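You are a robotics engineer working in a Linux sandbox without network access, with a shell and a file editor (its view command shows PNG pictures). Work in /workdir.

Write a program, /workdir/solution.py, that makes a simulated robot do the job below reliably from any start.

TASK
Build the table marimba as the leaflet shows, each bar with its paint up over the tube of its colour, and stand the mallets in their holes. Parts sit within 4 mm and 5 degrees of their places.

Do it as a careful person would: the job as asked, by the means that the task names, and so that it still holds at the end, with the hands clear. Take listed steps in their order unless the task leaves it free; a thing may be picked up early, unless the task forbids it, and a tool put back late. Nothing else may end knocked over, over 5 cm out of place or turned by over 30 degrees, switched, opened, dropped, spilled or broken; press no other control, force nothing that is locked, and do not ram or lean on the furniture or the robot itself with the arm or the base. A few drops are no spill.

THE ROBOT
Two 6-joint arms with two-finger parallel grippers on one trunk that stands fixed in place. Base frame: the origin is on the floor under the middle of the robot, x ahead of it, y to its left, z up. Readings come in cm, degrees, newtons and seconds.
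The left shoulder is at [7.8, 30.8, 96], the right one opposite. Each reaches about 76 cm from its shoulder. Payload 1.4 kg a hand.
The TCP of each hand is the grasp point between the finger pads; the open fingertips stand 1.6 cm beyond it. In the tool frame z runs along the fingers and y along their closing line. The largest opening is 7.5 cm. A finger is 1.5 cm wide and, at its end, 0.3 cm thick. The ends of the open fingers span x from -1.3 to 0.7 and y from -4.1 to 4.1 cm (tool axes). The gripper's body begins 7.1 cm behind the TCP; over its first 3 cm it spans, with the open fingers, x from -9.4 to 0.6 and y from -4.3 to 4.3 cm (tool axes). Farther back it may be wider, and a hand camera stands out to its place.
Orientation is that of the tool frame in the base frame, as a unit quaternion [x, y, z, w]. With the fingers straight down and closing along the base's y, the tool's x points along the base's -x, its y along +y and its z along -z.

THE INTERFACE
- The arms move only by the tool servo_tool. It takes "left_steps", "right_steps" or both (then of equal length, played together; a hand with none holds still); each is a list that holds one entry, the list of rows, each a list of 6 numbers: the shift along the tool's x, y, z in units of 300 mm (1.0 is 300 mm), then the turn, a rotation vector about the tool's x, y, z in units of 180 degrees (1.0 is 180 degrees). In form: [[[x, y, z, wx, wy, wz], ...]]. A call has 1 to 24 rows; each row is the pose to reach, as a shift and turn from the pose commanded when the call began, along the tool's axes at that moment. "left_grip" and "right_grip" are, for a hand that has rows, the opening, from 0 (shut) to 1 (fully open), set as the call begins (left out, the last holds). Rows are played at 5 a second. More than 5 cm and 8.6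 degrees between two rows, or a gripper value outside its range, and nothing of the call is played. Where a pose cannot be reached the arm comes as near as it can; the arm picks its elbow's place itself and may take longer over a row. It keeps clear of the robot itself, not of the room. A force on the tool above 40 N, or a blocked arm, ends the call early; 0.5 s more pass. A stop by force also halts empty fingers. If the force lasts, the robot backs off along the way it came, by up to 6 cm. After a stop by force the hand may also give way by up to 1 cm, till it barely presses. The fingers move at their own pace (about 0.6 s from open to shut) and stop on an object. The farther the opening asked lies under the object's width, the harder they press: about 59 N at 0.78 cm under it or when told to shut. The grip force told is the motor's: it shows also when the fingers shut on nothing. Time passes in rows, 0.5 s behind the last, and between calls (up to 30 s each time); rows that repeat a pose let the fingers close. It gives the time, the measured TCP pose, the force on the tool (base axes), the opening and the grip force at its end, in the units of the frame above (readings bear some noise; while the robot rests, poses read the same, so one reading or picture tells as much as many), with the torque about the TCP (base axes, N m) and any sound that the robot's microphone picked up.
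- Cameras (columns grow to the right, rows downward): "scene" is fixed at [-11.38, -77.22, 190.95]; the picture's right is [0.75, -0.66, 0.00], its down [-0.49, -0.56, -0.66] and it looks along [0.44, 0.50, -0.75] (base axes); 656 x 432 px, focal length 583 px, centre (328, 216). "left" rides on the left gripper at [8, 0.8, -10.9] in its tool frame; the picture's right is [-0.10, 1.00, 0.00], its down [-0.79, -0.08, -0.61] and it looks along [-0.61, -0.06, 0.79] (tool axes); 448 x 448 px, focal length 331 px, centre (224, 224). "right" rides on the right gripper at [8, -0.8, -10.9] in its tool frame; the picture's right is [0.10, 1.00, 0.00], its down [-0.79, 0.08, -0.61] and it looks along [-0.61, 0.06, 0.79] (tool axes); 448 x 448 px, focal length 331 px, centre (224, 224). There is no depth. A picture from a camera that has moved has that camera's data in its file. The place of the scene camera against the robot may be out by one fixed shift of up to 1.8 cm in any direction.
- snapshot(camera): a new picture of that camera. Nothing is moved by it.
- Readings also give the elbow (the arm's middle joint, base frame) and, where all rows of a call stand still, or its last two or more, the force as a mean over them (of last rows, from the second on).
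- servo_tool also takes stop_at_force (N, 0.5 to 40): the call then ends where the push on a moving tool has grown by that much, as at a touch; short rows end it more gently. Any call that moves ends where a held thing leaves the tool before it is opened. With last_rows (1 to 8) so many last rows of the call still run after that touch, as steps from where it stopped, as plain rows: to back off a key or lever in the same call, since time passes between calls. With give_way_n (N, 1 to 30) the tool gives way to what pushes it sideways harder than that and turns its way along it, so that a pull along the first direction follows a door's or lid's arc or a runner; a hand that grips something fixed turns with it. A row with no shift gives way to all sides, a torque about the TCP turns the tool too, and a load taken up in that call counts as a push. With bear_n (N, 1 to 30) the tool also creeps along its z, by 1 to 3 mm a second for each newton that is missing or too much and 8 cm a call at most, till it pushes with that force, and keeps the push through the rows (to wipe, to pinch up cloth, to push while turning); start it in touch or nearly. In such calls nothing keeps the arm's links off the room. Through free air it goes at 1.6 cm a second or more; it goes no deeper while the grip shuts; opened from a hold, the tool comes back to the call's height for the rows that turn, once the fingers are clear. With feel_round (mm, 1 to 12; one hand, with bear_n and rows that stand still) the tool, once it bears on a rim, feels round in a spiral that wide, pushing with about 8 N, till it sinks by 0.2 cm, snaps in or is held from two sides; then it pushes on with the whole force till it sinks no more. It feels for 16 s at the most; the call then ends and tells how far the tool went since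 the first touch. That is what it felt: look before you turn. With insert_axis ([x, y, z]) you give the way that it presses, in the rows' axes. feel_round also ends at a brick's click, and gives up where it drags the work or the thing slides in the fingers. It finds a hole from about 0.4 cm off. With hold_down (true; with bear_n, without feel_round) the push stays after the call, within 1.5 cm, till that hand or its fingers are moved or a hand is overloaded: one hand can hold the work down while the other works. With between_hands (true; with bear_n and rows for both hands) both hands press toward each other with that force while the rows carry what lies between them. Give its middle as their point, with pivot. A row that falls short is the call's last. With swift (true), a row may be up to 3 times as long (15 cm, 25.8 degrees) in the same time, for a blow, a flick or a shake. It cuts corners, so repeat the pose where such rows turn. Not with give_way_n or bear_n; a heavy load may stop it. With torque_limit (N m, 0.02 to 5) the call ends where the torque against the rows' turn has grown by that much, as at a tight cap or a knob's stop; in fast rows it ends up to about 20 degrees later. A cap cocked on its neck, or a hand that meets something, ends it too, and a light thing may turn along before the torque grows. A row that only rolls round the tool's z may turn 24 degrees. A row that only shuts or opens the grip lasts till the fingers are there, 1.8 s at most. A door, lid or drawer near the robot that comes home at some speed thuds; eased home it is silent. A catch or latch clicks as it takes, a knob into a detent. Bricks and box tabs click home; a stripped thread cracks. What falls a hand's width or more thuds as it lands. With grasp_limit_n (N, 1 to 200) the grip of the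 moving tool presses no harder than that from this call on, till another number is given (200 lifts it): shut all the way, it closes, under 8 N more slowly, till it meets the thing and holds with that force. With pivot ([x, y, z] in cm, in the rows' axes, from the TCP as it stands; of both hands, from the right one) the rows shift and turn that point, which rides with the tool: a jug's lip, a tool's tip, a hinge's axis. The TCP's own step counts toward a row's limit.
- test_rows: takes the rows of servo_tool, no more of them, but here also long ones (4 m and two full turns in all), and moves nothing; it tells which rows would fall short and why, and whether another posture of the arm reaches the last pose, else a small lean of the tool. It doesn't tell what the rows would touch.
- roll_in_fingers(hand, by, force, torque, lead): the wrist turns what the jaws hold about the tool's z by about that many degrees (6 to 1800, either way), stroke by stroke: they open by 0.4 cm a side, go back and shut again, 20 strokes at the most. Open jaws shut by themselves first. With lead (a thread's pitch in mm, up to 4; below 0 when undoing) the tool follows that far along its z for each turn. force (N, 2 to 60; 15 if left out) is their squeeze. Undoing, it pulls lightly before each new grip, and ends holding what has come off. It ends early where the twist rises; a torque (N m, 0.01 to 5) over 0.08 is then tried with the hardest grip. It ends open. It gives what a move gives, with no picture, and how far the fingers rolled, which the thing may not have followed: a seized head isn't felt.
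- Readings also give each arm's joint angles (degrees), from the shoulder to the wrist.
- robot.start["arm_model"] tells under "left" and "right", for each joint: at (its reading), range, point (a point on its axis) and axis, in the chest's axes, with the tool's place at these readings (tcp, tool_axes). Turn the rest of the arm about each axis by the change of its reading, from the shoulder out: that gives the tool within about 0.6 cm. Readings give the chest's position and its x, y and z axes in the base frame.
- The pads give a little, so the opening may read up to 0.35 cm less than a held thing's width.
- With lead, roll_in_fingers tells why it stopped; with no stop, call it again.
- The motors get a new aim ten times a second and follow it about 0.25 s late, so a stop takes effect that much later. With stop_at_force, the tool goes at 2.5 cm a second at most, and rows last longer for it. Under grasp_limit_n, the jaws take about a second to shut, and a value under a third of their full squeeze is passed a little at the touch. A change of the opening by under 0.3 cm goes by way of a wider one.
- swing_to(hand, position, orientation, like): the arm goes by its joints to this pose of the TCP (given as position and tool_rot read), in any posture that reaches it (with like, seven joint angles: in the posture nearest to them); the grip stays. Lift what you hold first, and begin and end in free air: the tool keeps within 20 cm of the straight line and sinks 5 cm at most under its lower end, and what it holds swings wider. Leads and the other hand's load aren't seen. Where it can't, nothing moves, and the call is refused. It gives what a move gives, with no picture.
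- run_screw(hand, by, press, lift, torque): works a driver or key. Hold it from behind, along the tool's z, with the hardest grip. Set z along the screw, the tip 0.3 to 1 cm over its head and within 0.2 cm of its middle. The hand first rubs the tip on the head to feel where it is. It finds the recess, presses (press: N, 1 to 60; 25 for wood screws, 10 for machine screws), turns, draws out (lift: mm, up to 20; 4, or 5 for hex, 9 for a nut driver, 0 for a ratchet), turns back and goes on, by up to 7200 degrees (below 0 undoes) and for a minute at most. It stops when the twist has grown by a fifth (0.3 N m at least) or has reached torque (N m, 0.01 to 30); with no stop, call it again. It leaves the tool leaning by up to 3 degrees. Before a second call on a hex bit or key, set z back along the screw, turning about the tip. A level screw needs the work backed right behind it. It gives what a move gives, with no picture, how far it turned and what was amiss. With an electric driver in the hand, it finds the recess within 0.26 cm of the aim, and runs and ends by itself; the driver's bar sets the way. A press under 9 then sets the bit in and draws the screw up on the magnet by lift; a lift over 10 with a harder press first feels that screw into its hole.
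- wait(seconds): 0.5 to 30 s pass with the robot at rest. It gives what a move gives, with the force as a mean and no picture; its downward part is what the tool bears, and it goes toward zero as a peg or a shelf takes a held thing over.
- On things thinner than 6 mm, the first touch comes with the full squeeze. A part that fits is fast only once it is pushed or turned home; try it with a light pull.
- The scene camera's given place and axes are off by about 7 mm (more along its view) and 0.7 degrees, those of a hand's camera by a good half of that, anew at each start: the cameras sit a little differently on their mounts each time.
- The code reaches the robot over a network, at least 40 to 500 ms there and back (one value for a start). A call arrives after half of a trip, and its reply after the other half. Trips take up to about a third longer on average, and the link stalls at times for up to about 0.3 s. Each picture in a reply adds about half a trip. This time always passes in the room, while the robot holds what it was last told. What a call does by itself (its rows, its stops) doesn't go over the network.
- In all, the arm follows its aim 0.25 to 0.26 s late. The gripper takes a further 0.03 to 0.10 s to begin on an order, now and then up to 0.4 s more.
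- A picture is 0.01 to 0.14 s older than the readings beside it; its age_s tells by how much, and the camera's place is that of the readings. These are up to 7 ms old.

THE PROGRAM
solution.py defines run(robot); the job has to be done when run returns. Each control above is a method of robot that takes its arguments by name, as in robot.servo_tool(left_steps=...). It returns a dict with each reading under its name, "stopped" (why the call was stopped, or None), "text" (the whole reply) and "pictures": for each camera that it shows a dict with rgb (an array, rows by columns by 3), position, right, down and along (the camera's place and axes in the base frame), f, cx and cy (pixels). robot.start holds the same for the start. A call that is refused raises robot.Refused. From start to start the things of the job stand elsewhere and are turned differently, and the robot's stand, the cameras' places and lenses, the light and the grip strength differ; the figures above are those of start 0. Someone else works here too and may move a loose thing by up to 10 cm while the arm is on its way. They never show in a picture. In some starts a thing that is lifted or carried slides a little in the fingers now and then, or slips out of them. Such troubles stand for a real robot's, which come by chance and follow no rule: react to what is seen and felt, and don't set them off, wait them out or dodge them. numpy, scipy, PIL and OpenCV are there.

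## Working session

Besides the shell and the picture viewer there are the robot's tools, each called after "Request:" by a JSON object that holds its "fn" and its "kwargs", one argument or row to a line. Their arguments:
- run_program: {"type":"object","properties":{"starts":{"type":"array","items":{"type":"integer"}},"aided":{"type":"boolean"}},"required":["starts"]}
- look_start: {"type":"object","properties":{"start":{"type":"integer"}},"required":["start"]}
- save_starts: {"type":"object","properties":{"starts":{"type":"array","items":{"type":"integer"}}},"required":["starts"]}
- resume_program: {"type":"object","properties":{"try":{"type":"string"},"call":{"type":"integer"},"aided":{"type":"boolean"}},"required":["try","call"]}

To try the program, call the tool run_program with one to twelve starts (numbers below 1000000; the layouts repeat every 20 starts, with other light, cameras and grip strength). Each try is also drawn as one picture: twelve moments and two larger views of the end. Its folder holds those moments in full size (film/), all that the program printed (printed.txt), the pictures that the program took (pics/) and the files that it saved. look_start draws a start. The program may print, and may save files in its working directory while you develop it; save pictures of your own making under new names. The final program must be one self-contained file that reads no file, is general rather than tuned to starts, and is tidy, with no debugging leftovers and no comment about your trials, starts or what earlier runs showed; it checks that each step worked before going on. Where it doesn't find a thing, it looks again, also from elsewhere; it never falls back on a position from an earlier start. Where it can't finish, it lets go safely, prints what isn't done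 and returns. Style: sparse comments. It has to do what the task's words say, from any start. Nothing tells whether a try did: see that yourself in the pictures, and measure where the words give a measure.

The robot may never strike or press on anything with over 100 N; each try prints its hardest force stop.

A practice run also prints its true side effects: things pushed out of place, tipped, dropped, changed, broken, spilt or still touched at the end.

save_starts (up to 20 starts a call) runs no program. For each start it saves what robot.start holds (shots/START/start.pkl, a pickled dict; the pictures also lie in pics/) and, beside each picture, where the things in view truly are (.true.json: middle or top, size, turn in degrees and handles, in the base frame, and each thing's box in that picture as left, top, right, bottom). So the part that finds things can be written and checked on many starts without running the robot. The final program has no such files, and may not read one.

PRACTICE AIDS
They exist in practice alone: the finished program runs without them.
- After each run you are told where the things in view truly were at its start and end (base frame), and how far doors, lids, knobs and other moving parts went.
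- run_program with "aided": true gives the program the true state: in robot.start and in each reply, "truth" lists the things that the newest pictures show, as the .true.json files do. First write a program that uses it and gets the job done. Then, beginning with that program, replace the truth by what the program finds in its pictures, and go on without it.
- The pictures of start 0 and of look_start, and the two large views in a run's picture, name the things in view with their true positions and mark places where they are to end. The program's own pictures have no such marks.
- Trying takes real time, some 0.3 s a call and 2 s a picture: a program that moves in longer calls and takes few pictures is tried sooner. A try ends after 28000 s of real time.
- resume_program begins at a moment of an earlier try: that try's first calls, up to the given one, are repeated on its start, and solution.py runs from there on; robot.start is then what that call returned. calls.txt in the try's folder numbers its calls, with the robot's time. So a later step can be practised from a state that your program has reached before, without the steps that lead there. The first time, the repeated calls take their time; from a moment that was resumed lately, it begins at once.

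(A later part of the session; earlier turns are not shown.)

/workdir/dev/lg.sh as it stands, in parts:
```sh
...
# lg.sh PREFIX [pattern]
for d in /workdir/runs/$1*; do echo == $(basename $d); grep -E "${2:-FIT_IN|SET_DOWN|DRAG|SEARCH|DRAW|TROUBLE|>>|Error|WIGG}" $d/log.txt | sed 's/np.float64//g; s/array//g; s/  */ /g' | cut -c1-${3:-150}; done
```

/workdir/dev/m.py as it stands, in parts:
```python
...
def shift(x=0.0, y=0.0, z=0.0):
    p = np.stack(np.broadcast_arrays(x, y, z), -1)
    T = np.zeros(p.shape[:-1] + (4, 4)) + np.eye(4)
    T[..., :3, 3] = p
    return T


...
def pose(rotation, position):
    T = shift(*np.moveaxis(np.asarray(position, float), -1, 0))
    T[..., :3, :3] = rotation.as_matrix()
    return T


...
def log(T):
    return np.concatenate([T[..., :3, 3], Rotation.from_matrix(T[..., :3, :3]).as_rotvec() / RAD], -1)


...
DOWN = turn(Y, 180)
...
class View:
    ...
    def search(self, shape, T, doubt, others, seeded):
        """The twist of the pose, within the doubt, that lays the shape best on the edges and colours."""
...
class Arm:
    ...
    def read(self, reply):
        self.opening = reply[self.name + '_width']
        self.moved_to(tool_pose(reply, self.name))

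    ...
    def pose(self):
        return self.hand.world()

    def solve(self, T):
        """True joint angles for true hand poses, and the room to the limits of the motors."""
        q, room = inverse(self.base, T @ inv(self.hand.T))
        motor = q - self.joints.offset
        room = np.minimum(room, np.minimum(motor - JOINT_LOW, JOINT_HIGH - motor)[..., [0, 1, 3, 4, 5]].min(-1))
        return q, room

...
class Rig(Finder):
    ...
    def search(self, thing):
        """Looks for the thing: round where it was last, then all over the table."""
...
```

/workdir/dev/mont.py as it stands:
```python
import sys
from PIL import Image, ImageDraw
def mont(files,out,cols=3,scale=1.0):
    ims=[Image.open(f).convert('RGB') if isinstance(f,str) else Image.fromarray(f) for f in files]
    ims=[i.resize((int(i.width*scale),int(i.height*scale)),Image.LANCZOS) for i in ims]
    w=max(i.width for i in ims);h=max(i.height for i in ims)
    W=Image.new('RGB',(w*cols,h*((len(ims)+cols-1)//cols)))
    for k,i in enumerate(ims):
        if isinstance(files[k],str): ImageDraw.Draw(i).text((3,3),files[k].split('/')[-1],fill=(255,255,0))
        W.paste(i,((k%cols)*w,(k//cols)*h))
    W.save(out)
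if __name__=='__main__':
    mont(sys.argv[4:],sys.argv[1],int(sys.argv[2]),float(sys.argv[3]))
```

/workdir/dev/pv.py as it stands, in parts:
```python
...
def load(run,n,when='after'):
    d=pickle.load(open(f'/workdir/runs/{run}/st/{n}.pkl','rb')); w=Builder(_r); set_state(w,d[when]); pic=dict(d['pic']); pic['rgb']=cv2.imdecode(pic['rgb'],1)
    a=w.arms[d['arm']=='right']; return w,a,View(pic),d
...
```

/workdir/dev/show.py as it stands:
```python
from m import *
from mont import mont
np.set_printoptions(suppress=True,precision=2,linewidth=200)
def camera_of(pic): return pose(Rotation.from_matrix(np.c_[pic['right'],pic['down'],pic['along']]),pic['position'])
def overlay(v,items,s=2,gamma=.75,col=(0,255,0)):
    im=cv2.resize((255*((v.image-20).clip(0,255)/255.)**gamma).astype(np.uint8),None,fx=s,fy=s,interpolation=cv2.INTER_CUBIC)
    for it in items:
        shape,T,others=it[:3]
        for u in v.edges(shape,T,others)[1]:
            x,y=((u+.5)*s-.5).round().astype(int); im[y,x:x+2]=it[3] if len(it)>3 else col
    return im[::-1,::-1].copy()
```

```bash
cd /workdir/dev; grep -v "^\[[0-9]* t=[0-9]*\]     " ../runs/032_start145/log.txt | awk -F'[][ ]' '$2>=650 && $2<=722' | grep -v " mv " | cut -c1-260 | head -44
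```

```text
[650 t=1126] PIC 247 left at [58.14  0.72 91.71] corr [ 0.14  0.01  0.12 -0.07  0.08  0.09] 0.3s +frame 98 e0.96 c0.0/0.0/0 s4 | +rail 210 e0.87 c1.0/0.0/6 s1 | +blue bar 118 e0.82 c-0.7/-0.8/16 s0 | +green bar 157 e0.90 c0.5/-0.1/12 s1 | +white bar 140 e0.81 
[650 t=1126]   hover 1.0 [-0.13 -0.08  2.77 -0.13 -0.04  2.78]
[652 t=1128] PIC 248 left at [58.29  0.68 91.71] corr [-0.14 -0.   -0.06  0.01 -0.04 -0.02] 0.2s +frame 101 e0.93 c0.0/0.0/0 s4 | +rail 211 e0.86 c1.0/0.0/6 s1 | +blue bar 118 e0.83 c-0.8/-0.8/16 s0 | +green bar 150 e0.88 c0.4/-0.2/12 s1 | +white bar 137 e0.87
[652 t=1128]   hover 0.65 [ 0.04 -0.09  2.81  0.04 -0.08  2.78]
[655 t=1131] PIC 249 left at [58.18  0.88 90.35] corr [ 0.08  0.08  0.1  -0.1  -0.    0.03] 0.2s +frame 144 e0.99 c1.0/0.0/6 s4 | +rail 188 e0.92 c0.3/0.0/6 s0 | +blue bar 118 e0.86 c-0.6/-0.8/16 s0 | +green bar 149 e0.91 c0.3/-0.4/12 s2 | +white bar 129 e0.89
[655 t=1131]   DOWN blue bar (0, 0) [-0.11  0.16 -0.66 -0.11  0.12 -0.6 ] [array([ 2. , -0.9, -0.7])]
[656 t=1133]   DEEP [-0.13  0.18  1.   -0.13  0.14  1.08] [array([-0.1,  0.8, -0.1])]
[659 t=1136] PIC 250 left at [56.65  0.81 92.65] corr [ 0.04 -0.02  0.06 -0.08 -0.02  0.15] 0.3s +frame 132 e0.95 c1.0/0.0/2 s1 | +rail 172 e0.90 c1.0/0.0/4 s0 | +blue bar 141 e0.91 c0.7/0.6/16 s6 | +green bar 166 e0.91 c0.7/0.4/13 s2 | +white bar 152 e0.89 c-
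[659 t=1136] RESULT blue bar [-0.17  0.08  0.12 -0.37  0.45  0.08]
[659 t=1136] CHECKPOINT 659 advance
[659 t=1136] FIT_IN purple bar at [ 46.19 -13.65  74.34] right score 0.36 tilt 45 hold [-1.25  0.    1.72] goal [61.68 -3.78 87.34] yaw -3
[662 t=1146] PIC 251 right at [ 44.88 -13.15  80.86] corr [ 0.05 -0.02 -0.04 -0.12 -0.31 -0.11] 0.2s +frame 238 e0.88 c0.6/0.5/10 s1 | +purple bar 130 e0.89 c-0.0/0.5/15 s4 | +teal bar 123 e0.89 c0.5/1.0/9 s2 | -purple tube 19 e0.49 c0.7/0.0/3 s0 | +rail 33 e0
[664 t=1148] PIC 252 right at [ 45.01 -13.32  78.25] corr [-0.02  0.16 -0.1  -0.02 -0.04 -0.02] 0.2s +frame 155 e0.75 c0.4/0.4/5 s3 | -mallet 19 e0.58 c1.0/1.0/6 s0 | -rest 12 e0.65 c0.5/0.5/1 s4 | +purple bar 149 e0.69 c-0.4/-0.1/16 s1 | +teal bar 118 e0.92 c
[666 t=1150] PIC 253 right at [ 45.02 -13.36  76.85] corr [-0.11 -0.1   0.15 -0.08  0.01  0.1 ] 0.3s +frame 136 e0.78 c0.2/0.2/4 s1 | +mallet 28 e0.74 c0.9/1.0/15 s3 | -rest 31 e0.25 c0.5/0.5/1 s2 | -purple bar 107 e0.47 c-1.0/-1.0/14 s1 | +teal bar 116 e0.89 
[666 t=1150] TROUBLE the purple bar is not in sight ['fit_in:1617', 'take:1516', 'watch:1480']
[666 t=1150] RECOVER 
[668 t=1153] SEARCH purple bar
[670 t=1156] PIC 254 right at [ 42.74 -15.56  87.27] corr [-0.01  0.07 -0.12  0.29 -0.47  0.08] 0.2s +frame 79 e0.87 c0.5/0.5/1 s2 | +mallet 75 e0.86 c0.9/1.0/22 s2 | +purple bar 197 e0.76 c0.8/1.0/15 s1 | +rest 171 e0.70 c1.0/1.0/4 s1 | +teal bar 126 e0.67 c1
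[670 t=1156] CHECKPOINT 670 advance
[670 t=1156] FIT_IN purple bar at [ 46.2  -13.67  74.35] right score 0.36 tilt 45 hold [-1.25  0.    1.72] goal [61.81 -3.74 87.34] yaw -2
[672 t=1160] PIC 255 right at [ 45.   -13.13  81.27] corr [ 0.06 -0.01  0.03 -0.1  -0.34 -0.06] 0.2s +frame 239 e0.79 c0.5/0.4/11 s0 | +purple bar 129 e0.89 c0.1/0.6/14 s2 | +teal bar 120 e0.88 c0.5/1.0/9 s1 | -purple tube 20 e0.50 c0.8/0.0/3 s0 | +rail 39 e0.
[674 t=1162] PIC 256 right at [ 44.77 -13.08  78.27] corr [-0.06  0.02 -0.07 -0.08  0.1  -0.03] 0.2s +frame 225 e0.84 c0.3/0.3/5 s2 | -mallet 22 e0.60 c1.0/1.0/8 s1 | -rest 13 e0.47 c0.5/0.5/1 s6 | +purple bar 144 e0.66 c-0.5/-0.2/16 s1 | +teal bar 117 e0.92 c
[676 t=1164] PIC 257 right at [ 45.02 -13.37  76.92] corr [-0.04  0.1   0.   -0.16 -0.02 -0.05] 0.3s +frame 135 e0.66 c0.5/0.5/5 s3 | +mallet 28 e0.77 c0.9/1.0/15 s1 | -rest 33 e0.35 c0.5/0.5/1 s1 | -purple bar 112 e0.50 c-1.0/-1.0/14 s1 | +teal bar 116 e0.91 
[676 t=1164] TROUBLE the purple bar is not in sight ['fit_in:1617', 'take:1516', 'watch:1480']
[676 t=1164] RECOVER 
[678 t=1167] SEARCH purple bar
[680 t=1171] PIC 258 right at [ 42.76 -15.59  87.27] corr [-0.02  0.08 -0.12  0.34 -0.46  0.05] 0.2s +frame 76 e0.87 c1.0/0.5/2 s2 | +purple bar 197 e0.75 c0.8/1.0/15 s2 | +mallet 77 e0.91 c1.0/1.0/22 s0 | +rest 170 e0.68 c1.0/1.0/4 s1 | +teal bar 127 e0.65 c1
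[680 t=1171] CHECKPOINT 680 advance
[680 t=1171] FIT_IN purple bar at [ 46.2  -13.66  74.36] right score 0.36 tilt 45 hold [-1.25  0.    1.72] goal [61.81 -3.74 87.35] yaw -2
[682 t=1175] PIC 259 right at [ 44.97 -13.22  81.2 ] corr [ 0.05 -0.01  0.04 -0.15 -0.35 -0.06] 0.2s +frame 228 e0.78 c0.5/0.4/11 s0 | +purple bar 128 e0.87 c0.0/0.6/14 s2 | +teal bar 121 e0.90 c0.6/1.0/9 s1 | -purple tube 19 e0.47 c1.0/0.0/3 s0 | +rail 37 e0.
[684 t=1177] PIC 260 right at [ 44.86 -13.19  78.21] corr [-0.06  0.05 -0.05  0.08  0.08  0.02] 0.2s +frame 179 e0.87 c0.4/0.4/5 s1 | -mallet 21 e0.58 c1.0/1.0/7 s0 | -rest 13 e0.57 c0.5/0.5/1 s6 | +purple bar 144 e0.67 c-0.5/-0.2/16 s0 | +teal bar 117 e0.94 c
[686 t=1179] PIC 261 right at [ 44.92 -13.31  76.77] corr [-0.01  0.07  0.01 -0.2   0.02 -0.11] 0.3s +frame 138 e0.76 c0.1/0.1/4 s2 | +mallet 30 e0.67 c0.9/1.0/17 s2 | -rest 40 e0.27 c0.5/0.5/1 s2 | -purple bar 98 e0.51 c-1.0/-1.0/13 s1 | +teal bar 116 e0.88 c
[686 t=1179] TROUBLE the purple bar is not in sight ['fit_in:1617', 'take:1516', 'watch:1480']
[686 t=1179] RECOVER 
[688 t=1182] SEARCH purple bar
[690 t=1185] PIC 262 right at [ 42.74 -15.59  87.14] corr [-0.02  0.06 -0.14  0.31 -0.47  0.06] 0.2s +frame 72 e0.89 c1.0/0.5/2 s2 | +purple bar 197 e0.73 c0.9/1.0/15 s3 | +mallet 76 e0.90 c1.0/1.0/22 s0 | +rest 171 e0.70 c1.0/1.0/4 s1 | +teal bar 126 e0.67 c1
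[690 t=1185] CHECKPOINT 690 advance
[690 t=1185] FIT_IN purple bar at [ 46.19 -13.66  74.37] right score 0.36 tilt 45 hold [-1.25  0.    1.72] goal [61.81 -3.74 87.35] yaw -2
[692 t=1190] PIC 263 right at [ 45.1  -13.16  81.2 ] corr [ 0.05 -0.01  0.02 -0.12 -0.31 -0.06] 0.2s +frame 235 e0.77 c0.6/0.5/11 s0 | +purple bar 129 e0.88 c0.1/0.6/14 s1 | +teal bar 120 e0.89 c0.7/1.0/8 s1 | -purple tube 19 e0.51 c0.9/0.0/3 s0 | +rail 36 e0.
[694 t=1191] PIC 264 right at [ 44.97 -13.19  78.18] corr [-0.11 -0.01  0.03 -0.02  0.11 -0.03] 0.2s +frame 191 e0.89 c0.4/0.4/5 s2 | +mallet 21 e0.66 c1.0/1.0/7 s2 | -rest 20 e0.19 c0.5/0.5/1 s1 | +purple bar 145 e0.66 c-0.5/-0.3/16 s2 | +teal bar 116 e0.93 c
[696 t=1193] PIC 265 right at [ 44.89 -13.23  76.87] corr [ 0.03  0.17 -0.06 -0.17 -0.02 -0.09] 0.3s +frame 139 e0.76 c0.4/0.4/3 s5 | +mallet 32 e0.63 c0.9/1.0/17 s1 | -rest 37 e0.19 c0.5/0.5/1 s2 | -purple bar 108 e0.51 c-1.0/-1.0/13 s1 | +teal bar 115 e0.88 
[696 t=1193] TROUBLE the purple bar is not in sight ['fit_in:1617', 'take:1516', 'watch:1480']
[696 t=1193] RECOVER 
[698 t=1196] SEARCH purple bar
```

```bash
cd /workdir/dev; for s in 128 131 150; do grep "DOWN mallet\|WIGGLE mallet" ../runs/032_start$s/log.txt | sed 's/\[array//; s/mallet //' | cut -c1-90 | tail -n 17; echo; done
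```

```text
[653 t=1101]   DOWN (0, 0) [ 0.31 -0.11 -0.04] ([-0.1, -0.4,  2.4])]
[655 t=1105]   WIGGLE (0, 0) [-0.01 -0.05 -0.82] ([ 3.5, -0.4, -1. ])]
[681 t=1154]   DOWN (0, 0) [ 0.14 -0.14 -0.07] ([ 1.2, -2.7,  0.9])]
[683 t=1158]   WIGGLE (0, 0) [ 0.21 -0.   -0.08] ([ 1.9, -1.2,  1.3])]
[694 t=1168]   DOWN (0, 0) [ 0.06 -0.02 -0.1 ] ([-0.7,  0.8,  2.4])]
[696 t=1172]   WIGGLE (0, 0) [ 0.3  -0.01 -0.08] ([ 1.8, -2. ,  1.8])]
[703 t=1179]   DOWN (0.35, 0) [ 0.65 -0.05 -0.13] ([-0.3, -1.5,  3.6])]
[705 t=1183]   WIGGLE (0.35, 0) [ 0.61 -0.02 -0.13] ([ 1.5, -2.4,  0.8])]
[712 t=1190]   DOWN (-0.35, 0) [-0.27 -0.02 -0.11] ([-1.3, -0.6,  2.4])]
[714 t=1194]   WIGGLE (-0.35, 0) [ 0.02 -0.04 -0.1 ] ([ 0.7, -1.7,  1.1])]
[721 t=1201]   DOWN (0, -0.3) [ 0.23 -0.36 -0.07] ([ 2.4, -1.6,  1. ])]
[723 t=1205]   WIGGLE (0, -0.3) [ 0.33 -0.35 -0.09] ([ 1.9, -2.8,  0.9])]
[730 t=1212]   DOWN (0, 0.3) [ 0.02  0.11 -0.11] ([ 0.2, -0.3,  2.2])]
[732 t=1216]   WIGGLE (0, 0.3) [ 0.2   0.08 -1.33] ([ 2.6, -3. , -0.2])]

[860 t=1383]   WIGGLE (0, -0.3) [ 0.19 -0.28 -0.04] ([ 0.9, -0.3,  1.9])]
[869 t=1391]   DOWN (0, 0.3) [ 0.04  0.33 -0.02] ([-1.7, -0.7,  3.2])]
[871 t=1395]   WIGGLE (0, 0.3) [ 0.16  0.31 -0.02] ([ 0.6, -0.2,  1.1])]
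[880 t=1403]   DOWN (0.6, 0) [ 0.79  0.14 -0.03] ([-0.1, -0.3,  2.7])]
[882 t=1407]   WIGGLE (0.6, 0) [0.84 0.14 0.  ] ([1.1, 0.2, 0.9])]
[891 t=1415]   DOWN (-0.6, 0) [-0.5   0.2  -0.01] ([0.6, 0.4, 2.5])]
[893 t=1419]   WIGGLE (-0.6, 0) [-0.2  -0.08 -0.36] ([ 4.8,  1.1, -2.6])]
[908 t=1455] SET_DOWN at [40.89 -2.45 75.2 ] yaw -37 left score 0.57 tilt 84 hold [-1.14  
[955 t=1538]   DOWN (0, 0) [0.03 0.11 0.02] ([0.6, 0.7, 3.2])]
[957 t=1543]   WIGGLE (0, 0) [0.1  0.18 0.02] ([ 0.3, -0.4,  1.2])]
[964 t=1550]   DOWN (0, 0) [ 0.14  0.1  -0.01] ([ 1.2, -0.4,  1.2])]
[966 t=1555]   WIGGLE (0, 0) [ 0.01  0.15 -0.01] ([ 1.3, -0.4,  1.9])]
[973 t=1562]   DOWN (0.35, 0) [ 0.44 -0.06 -0.  ] ([ 0.2, -1.2,  4.5])]
[975 t=1566]   WIGGLE (0.35, 0) [0.42 0.08 0.  ] ([ 1.7, -2.1,  2. ])]
[984 t=1575]   DOWN (-0.35, 0) [-0.18  0.04 -0.04] ([-0.5, -0.6,  2.2])]
[986 t=1579]   WIGGLE (-0.35, 0) [-0.22  0.06 -0.04] ([ 1.3, -0.6,  2.1])]
[995 t=1588]   DOWN (0, -0.3) [-0.11 -0.34 -0.69] ([2.1, 0.3, 1.1])]

[748 t=1366]   DOWN (0, 0) [-0.03 -0.02 -1.17] ([ 0.4, -1.1,  0.5])]
[779 t=1420]   DOWN (0, 0) [ 0.04 -0.31  0.11] ([-0.1,  0. ,  2.9])]
[781 t=1424]   WIGGLE (0, 0) [ 0.28 -0.32  0.12] ([ 0.8, -1.2,  2. ])]
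[791 t=1434]   DOWN (0, 0) [ 0.04 -0.17  0.03] ([-1.1,  1.7,  2.6])]
[793 t=1439]   WIGGLE (0, 0) [ 0.2  -0.35  0.04] ([ 1. , -2.4,  3.2])]
[804 t=1451]   DOWN (0.35, 0) [ 0.46 -0.18 -0.04] ([-0.5,  0.1,  3.4])]
[806 t=1455]   WIGGLE (0.35, 0) [ 0.67 -0.17  0.  ] ([ 0.7, -2.9,  3. ])]
[813 t=1464]   DOWN (-0.35, 0) [-0.37 -0.08 -0.01] ([-2.4,  1.7,  3. ])]
[853 t=1544]   DOWN (0, 0) [ 0.07  0.02 -1.12] ([-0.2, -0.5,  0.1])]
```

```bash
cd /workdir/dev; sed -n 1,60p pv.py | cut -c1-200; python pv.py 032_start145 257 2>&1 | tail -3; grep -n "PIC" ../runs/032_start131/log.txt | awk -F'[][ ]' '$2>=815 && $2<=830 || $2>=985&& $2<=998' | cut -c1-250; grep "PIC" ../runs/032_start150/log.txt | awk -F'[][ ]' '$2>=810 && $2<=818' | cut -c1-330
```

```text
"""pv.py RUN n n n [-r]: overlays of logged pictures (-r: digest again with the current code)"""
import sys,pickle,time,glob
exec(open('/workdir/dev/m.py').read()); exec(open('/workdir/dev/hooks.py').read()); DEV['offline']=True
from mont import mont
from show import overlay
class R: pass
_r=R(); _r.start=pickle.load(open('/workdir/shots/0/start.pkl','rb'))
import builtins
def say(*a): print(*a)
def load(run,n,when='after'):
    d=pickle.load(open(f'/workdir/runs/{run}/st/{n}.pkl','rb')); w=Builder(_r); set_state(w,d[when]); pic=dict(d['pic']); pic['rgb']=cv2.imdecode(pic['rgb'],1)
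    a=w.arms[d['arm']=='right']; return w,a,View(pic),d
def picture(run,n,redo=False,s=2):
    w,a,v,d=load(run,n,'before' if redo else 'after')
    if redo:
        t0=time.time(); seen=w.digest(a,v,[w.things[i] for i in d['wanted']]); print(n,f'{time.time()-t0:.1f}s',fits_text(w,v,seen))
    else: seen=[(w.things+w.rail_ends)[i] for i in d['seen']]; a.fingers_seen=99; w.find_fingers(a,v)
    eye=inv(a.camera.world())
    im=overlay(v,[(t.shape,eye@t.world(),w.blinds(a,v,t),(0,255,0) if t in seen else (255,0,255)) for t in w.known()],s)
    cv2.putText(im,f'{run} {n}',(5,20),0,.6,(255,255,0),1); return im
if __name__=='__main__':
    redo='-r' in sys.argv; s=1 if '-s' in sys.argv else 2; ims=[]
    for x in sys.argv[1:]:
        if '_start' in x: run=x
        elif x[0]!='-': ims.append(picture(run,int(x),redo,s))
    mont(ims,'/workdir/tmp/a.png',4 if s==1 else 2,1)
982:[816 t=1332] PIC 314 right at [ 59.57 -21.16  92.24] corr [-0.04 -0.02  0.02  0.08  0.02  0.01] 0.1s -frame 31 e0.56 c0.0/0.0/0 s1 | +mallet 46 e0.89 c-1.0/0.0/7 s0 | +white bar 173 e0.70 c-0.3/0.4/15 s2 | +purple bar 89 e0.59 c-1.0/-1.0/10 s1 | 
985:[818 t=1336] PIC 315 right at [ 59.31 -21.16  92.21] corr [ 0.04 -0.11 -0.05  0.02 -0.01  0.03] 0.1s +frame 28 e0.60 c0.0/0.0/0 s4 | +mallet 45 e0.85 c-1.0/0.0/6 s0 | +white bar 173 e0.57 c-0.4/0.2/15 s2 | -purple bar 90 e0.57 c-1.0/-1.0/10 s0 | 
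988:[820 t=1338] PIC 316 right at [ 59.18 -20.98  93.41] corr [ 0.02  0.16  0.    0.05  0.15 -0.07] 0.2s -frame 21 e0.56 c0.0/0.0/0 s2 | +mallet 54 e0.89 c-0.8/0.0/8 s0 | +white bar 171 e0.79 c0.1/1.0/14 s8 | +purple bar 92 e0.88 c-0.6/-0.5/10 s0 | +
991:[822 t=1340] PIC 317 right at [ 59.27 -21.44  92.86] corr [-0.02 -0.04 -0.06  0.05  0.03  0.02] 0.2s +frame 26 e0.65 c0.0/0.0/0 s1 | +mallet 53 e0.87 c-0.9/0.0/8 s0 | +white bar 175 e0.70 c0.0/0.8/15 s4 | +purple bar 89 e0.81 c-0.8/-0.6/10 s1 | +
994:[824 t=1341] PIC 318 right at [ 59.15 -21.19  92.54] corr [ 0.   -0.01 -0.03  0.02 -0.    0.01] 0.2s +frame 29 e0.63 c0.0/0.0/0 s1 | +mallet 45 e0.81 c-1.0/0.0/8 s0 | +white bar 175 e0.69 c-0.1/0.8/15 s3 | +purple bar 91 e0.73 c-0.9/-0.9/10 s0 | 
998:[827 t=1344] PIC 319 right at [ 59.47 -21.17  92.19] corr [-0.14 -0.06  0.07 -0.19 -0.1   0.02] 0.1s -frame 37 e0.51 c0.0/0.0/0 s2 | +mallet 44 e0.86 c-1.0/0.0/6 s0 | +white bar 172 e0.56 c-0.1/0.6/15 s4 | -purple bar 90 e0.51 c-1.0/-1.0/10 s0 | 
1001:[829 t=1348] PIC 320 right at [ 59.21 -21.21  92.15] corr [ 0.07  0.    0.01 -0.17 -0.06 -0.05] 0.2s +frame 41 e0.62 c0.0/0.0/0 s3 | +mallet 44 e0.80 c-1.0/0.0/6 s0 | +white bar 175 e0.60 c-0.2/0.7/15 s2 | -purple bar 91 e0.53 c-1.0/-1.0/10 s4 |
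1207:[986 t=1579] PIC 386 right at [ 59.6  -22.36  91.2 ] corr [ 0.05 -0.06 -0.11  0.07 -0.02  0.08] 0.5s +frame 122 e0.83 c0.0/0.0/0 s4 | +mallet 49 e0.82 c-0.8/0.0/9 s0 | +white bar 182 e0.85 c-0.9/0.0/8 s1 | +white tube 41 e0.75 c-0.8/-1.0/10 s1 |
1210:[988 t=1581] PIC 387 right at [ 59.65 -22.68  92.07] corr [-0.03  0.07  0.05 -0.09  0.1   0.07] 0.5s +frame 106 e0.88 c0.0/0.0/0 s1 | +mallet 50 e0.88 c-0.3/0.0/9 s0 | +white bar 185 e0.95 c-0.8/-1.0/16 s2 | +white tube 51 e0.86 c-0.9/-1.0/11 s0
1213:[990 t=1583] PIC 388 right at [ 59.83 -22.87  92.14] corr [ 0.06 -0.01 -0.   -0.02 -0.09  0.04] 0.5s +frame 103 e0.92 c0.0/0.0/0 s1 | +mallet 50 e0.94 c-0.2/0.0/9 s0 | +white bar 185 e0.91 c-0.8/-1.0/16 s1 | +white tube 51 e0.93 c-0.9/-1.0/11 s0
1216:[992 t=1585] PIC 389 right at [ 59.88 -22.7   91.49] corr [-0.05  0.01  0.    0.    0.02 -0.06] 0.4s +frame 136 e0.77 c0.0/0.0/0 s1 | +mallet 50 e0.90 c-0.6/0.0/9 s0 | +white bar 117 e0.93 c-0.7/-1.0/12 s1 | +white tube 49 e0.72 c-0.9/-1.0/11 s0
1220:[995 t=1588] PIC 390 right at [ 59.79 -22.74  90.55] corr [ 0.05  0.    0.02 -0.05 -0.05  0.04] 0.5s +frame 111 e0.83 c0.0/0.0/0 s0 | +mallet 36 e0.90 c-0.7/0.0/9 s0 | +white bar 180 e0.67 c-0.7/0.0/8 s1 | +white tube 23 e0.83 c-1.0/-1.0/5 s0 | 
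[810 t=1460] PIC 318 left at [ 58.91 -10.91  91.91] corr [ 0.02  0.03 -0.03 -0.01  0.    0.08] 0.1s -frame 12 e0.80 c0.0/0.0/0 s1 | +white bar 115 e0.68 c-0.7/0.0/2 s1 | +mallet 35 e0.94 c-0.9/0.0/5 s0 | -purple bar 9 e0.32 c-0.5/0.0/1 s0 | +rail 62 e0.69 c-0.7/-0.7/3 s2 | -rail 56 e0.56 c-1.0/-1.0/5 s1
[813 t=1464] PIC 319 left at [ 58.93 -11.02  91.66] corr [-0.19 -0.05 -0.05  0.09 -0.13  0.05] 0.1s -frame 30 e0.48 c0.0/0.0/0 s2 | +white bar 66 e0.91 c-0.5/0.0/1 s7 | +mallet 33 e0.97 c-1.0/0.0/5 s0 | +rail 62 e0.77 c-1.0/-1.0/3 s1 | +rail 28 e0.98 c-0.5/-0.5/1 s1
[815 t=1468] PIC 320 left at [ 59.4  -10.87  89.61] corr [ 0.22  0.11  0.18 -0.17 -0.13  0.14] 0.1s +frame 62 e0.67 c0.3/0.3/1 s18 | -white bar 61 e0.47 c-0.5/0.0/1 s1 | -white tube 8 e0.69 c-1.0/-1.0/2 s1 | -mallet 15 e0.80 c-1.0/0.0/3 s0 | -purple tube 11 e0.55 c-1.0/-1.0/4 s0 | +rail 74 e0.68 c0.0/0.0/0 s1 | +rail 42 e0.76 c0
[816 t=1468] PIC 321 left at [ 59.42 -10.87  89.6 ] corr [ 0.01 -0.01  0.02 -0.03 -0.01  0.07] 0.1s +frame 66 e0.69 c0.3/0.3/1 s4 | -white bar 60 e0.49 c-0.5/0.0/1 s1 | -white tube 8 e0.06 c-1.0/-1.0/2 s0 | -mallet 15 e0.87 c-1.0/0.0/3 s0 | +rail 73 e0.76 c0.0/0.0/0 s1 | +rail 40 e0.78 c0.0/0.0/0 s2
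[817 t=1468] PIC 322 left at [ 59.43 -10.87  89.59] corr [ 0.   -0.    0.01 -0.01 -0.    0.02] 0.1s +frame 66 e0.68 c0.4/0.4/1 s3 | -white bar 58 e0.45 c-0.5/0.0/1 s1 | -white tube 8 e0.19 c-1.0/-1.0/2 s0 | -mallet 15 e0.97 c-1.0/0.0/3 s0 | -purple tube 10 e0.50 c-1.0/-1.0/4 s0 | +rail 73 e0.77 c0.0/0.0/0 s1 | +rail 39 e0.80 c0.
```

```bash
cd /workdir/dev; python pv.py 032_start145 257 032_start131 316 032_start150 320 032_start128 $(grep "PIC" ../runs/032_start128/log.txt | awk -F'[][ ]' '$2==694{print $6}') 2>&1 | tail -3
```

```text
(no output)
```

View /workdir/tmp/a.png

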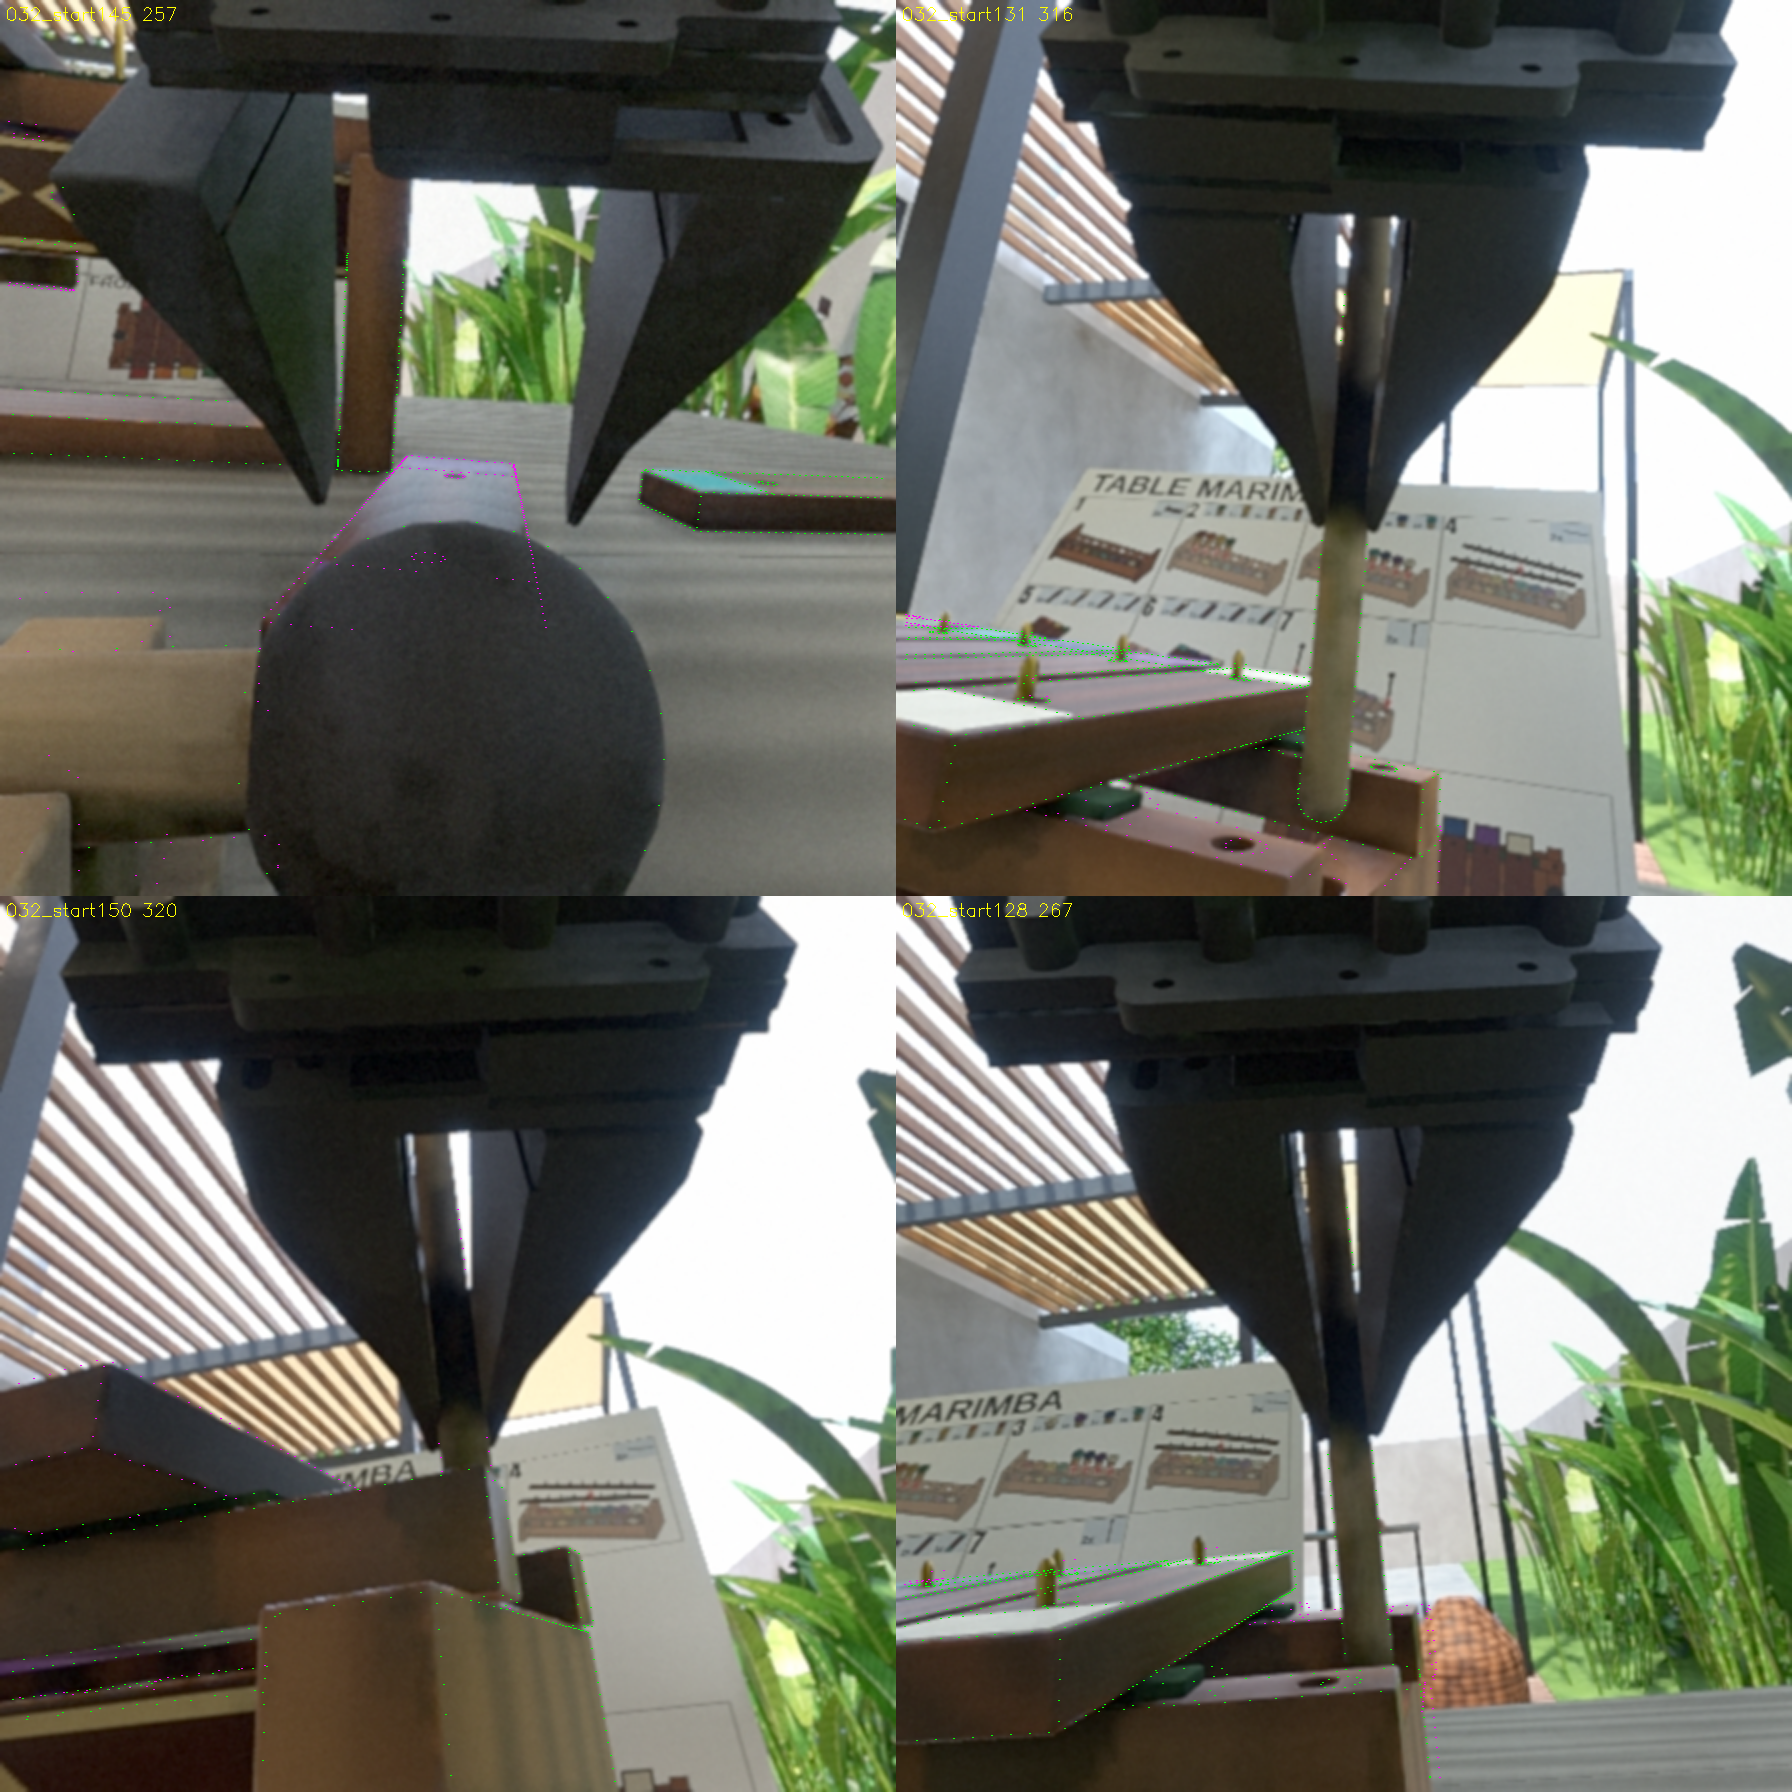

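```bash
cd /workdir/dev; cat > q11.py <<'EOF'
import glob,re,sys,numpy as np,collections
np.set_printoptions(precision=2,suppress=True)
S=collections.defaultdict(list)
for f in sorted(sum((glob.glob(f'/workdir/runs/{p}_*/log.txt') for p in sys.argv[1:]),[])):
    for l in open(f):
        m=re.search(r'FIT_IN (?:\w+ )?(tube|bar|mallet|rail) at .*? (left|right) score .* yaw (\S+)',l)
        if m: kind,arm,yaw=m[1],m[2],float(m[3]); first=True
        m=re.search(r'hover \S+ \[(.*?)\]',l)
        if m: hv=np.array(m[1].split(),float).reshape(-1,3).mean(0)
        m=re.search(r'(DOWN|WIGGLE) .*?\((.*?)\) \[(.*?)\]',l)
        if m:
            a=np.array(m[2].split(','),float); v=np.array(m[3].split(),float).reshape(-1,3); ok=v[:,2].max()<-.45; v=v.mean(0)
            if kind=='mallet' and abs(yaw)>40: k='mallet side'+arm[0]
            else: k=kind+' '+arm[0]
            if m[1]=='DOWN': S[k,'hover-aim'].append(hv[:2]-a)
            if ok: S[k,'in'].append(v[:2])
            elif m[1]=='DOWN': S[k,'fail-aim'].append(v[:2]-a)
            else: S[k,'wfail-aim'].append(v[:2]-a)
for k in sorted(S): v=np.array(S[k]); print(k,len(v),v.mean(0),v.std(0))
EOF
python q11.py 028 032
cat > q12.py <<'EOF'
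exec(open('/workdir/dev/pv.py').read().split("if __name__")[0])
import re
for run,call in (('032_start137',826),('032_start134',758)):
    n=[int(re.search(r'PIC (\d+)',l)[1]) for l in open(f'/workdir/runs/{run}/log.txt') if 'PIC' in l and int(l[1:].split()[0])<=call][-1]
    w,a,v,d=load(run,n); T=shift(z=-3)@a.pose(); print(run,a.name,a.joints.offset)
    for back in (0,2,3,5):
      for up in (0,2.5):
        q,r=a.solve(shift(z=up)@T@shift(z=-back)); print(back,up,(q-a.joints.offset).round(),r.round(1))
EOF
python q12.py
```

```text
('bar l', 'fail-aim') 9 [ 0.03 -0.1 ] [0.18 0.08]
('bar l', 'hover-aim') 106 [-0.06  0.01] [0.09 0.08]
('bar l', 'in') 102 [-0.17  0.07] [0.05 0.07]
('bar l', 'wfail-aim') 4 [ 0.17 -0.1 ] [0.17 0.16]
('bar r', 'fail-aim') 11 [-0.02 -0.02] [0.17 0.1 ]
('bar r', 'hover-aim') 82 [-0.04 -0.01] [0.09 0.07]
('bar r', 'in') 77 [-0.17 -0.04] [0.05 0.07]
('bar r', 'wfail-aim') 5 [0.13 0.03] [0.1  0.08]
('mallet l', 'fail-aim') 20 [ 0.15 -0.06] [0.14 0.11]
('mallet l', 'hover-aim') 31 [0.02 0.01] [0.13 0.1 ]
('mallet l', 'in') 19 [-0.1   0.05] [0.11 0.07]
('mallet l', 'wfail-aim') 10 [ 0.29 -0.09] [0.05 0.13]
('mallet r', 'fail-aim') 20 [0.13 0.04] [0.15 0.12]
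('mallet r', 'hover-aim') 27 [-0.04 -0.02] [0.23 0.1 ]
('mallet r', 'in') 13 [-0.04  0.03] [0.1 0.1]
('mallet r', 'wfail-aim') 14 [0.23 0.05] [0.06 0.1 ]
('mallet sidel', 'fail-aim') 5 [0.08 0.03] [0.06 0.07]
('mallet sidel', 'hover-aim') 7 [-0.04  0.02] [0.06 0.08]
('mallet sidel', 'in') 6 [-0.02  0.04] [0.07 0.13]
('mallet sidel', 'wfail-aim') 1 [0.16 0.01] [0. 0.]
('mallet sider', 'fail-aim') 9 [0.08 0.04] [0.05 0.07]
('mallet sider', 'hover-aim') 15 [0.   0.02] [0.18 0.12]
('mallet sider', 'in') 7 [-0.07 -0.13] [0.03 0.11]
('mallet sider', 'wfail-aim') 8 [0.11 0.05] [0.06 0.08]
('rail l', 'fail-aim') 27 [ 0.02 -0.01] [0.04 0.04]
('rail l', 'hover-aim') 48 [-0.04 -0.02] [0.07 0.06]
('rail l', 'in') 46 [ 0.02 -0.01] [0.02 0.03]
('rail l', 'wfail-aim') 2 [-0.02 -0.04] [0.02 0.01]
('tube l', 'fail-aim') 26 [-0.01 -0.  ] [0.04 0.04]
('tube l', 'hover-aim') 94 [-0.03  0.  ] [0.08 0.08]
('tube l', 'in') 93 [-0.02 -0.  ] [0.04 0.04]
('tube r', 'fail-aim') 36 [-0.    0.02] [0.08 0.08]
('tube r', 'hover-aim') 99 [-0.01 -0.01] [0.08 0.08]
('tube r', 'in') 95 [-0.03  0.01] [0.04 0.04]
('tube r', 'wfail-aim') 3 [0.13 0.04] [0.19 0.15]
032_start137 right [ 0.31  0.2   0.32 -3.31  0.21  0.21]
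0 0 [ -6.  95.  15. -59.  80. -43.] 2.2
0 2.5 [ -6.  89.  21. -60.  80. -43.] 4.6
2 0 [ -8. 103.  -0. -61.  81. -51.] -1.8
2 2.5 [ -8.  96.   9. -63.  81. -51.] 0.8
3 0 [ -9. 103.  -0. -67.  81. -57.] -4.7
3 2.5 [ -9. 101.  -0. -64.  81. -57.] -2.0
5 0 [-11. 104.  -0. -80.  82. -70.] -12.5
5 2.5 [-11. 102.  -0. -78.  82. -70.] -9.7
032_start134 left [ 0.21  0.26  0.1  -0.72 -1.22 -0.08]
0 0 [  5.  72.  62. -70. -67.  24.] 3.0
0 2.5 [  5.  68.  64. -68. -67.  24.] 5.2
2 0 [  7.  72.  64. -74. -69.  26.] -1.1
2 2.5 [  7.  68.  66. -72. -69.  26.] 0.9
3 0 [  8.  73.  64. -77. -70.  28.] -3.3
3 2.5 [  8.  68.  66. -75. -70.  28.] -1.3
5 0 [ 10.  73.  64. -81. -72.  32.] -8.1
5 2.5 [ 10.  69.  67. -79. -72.  32.] -6.1
```

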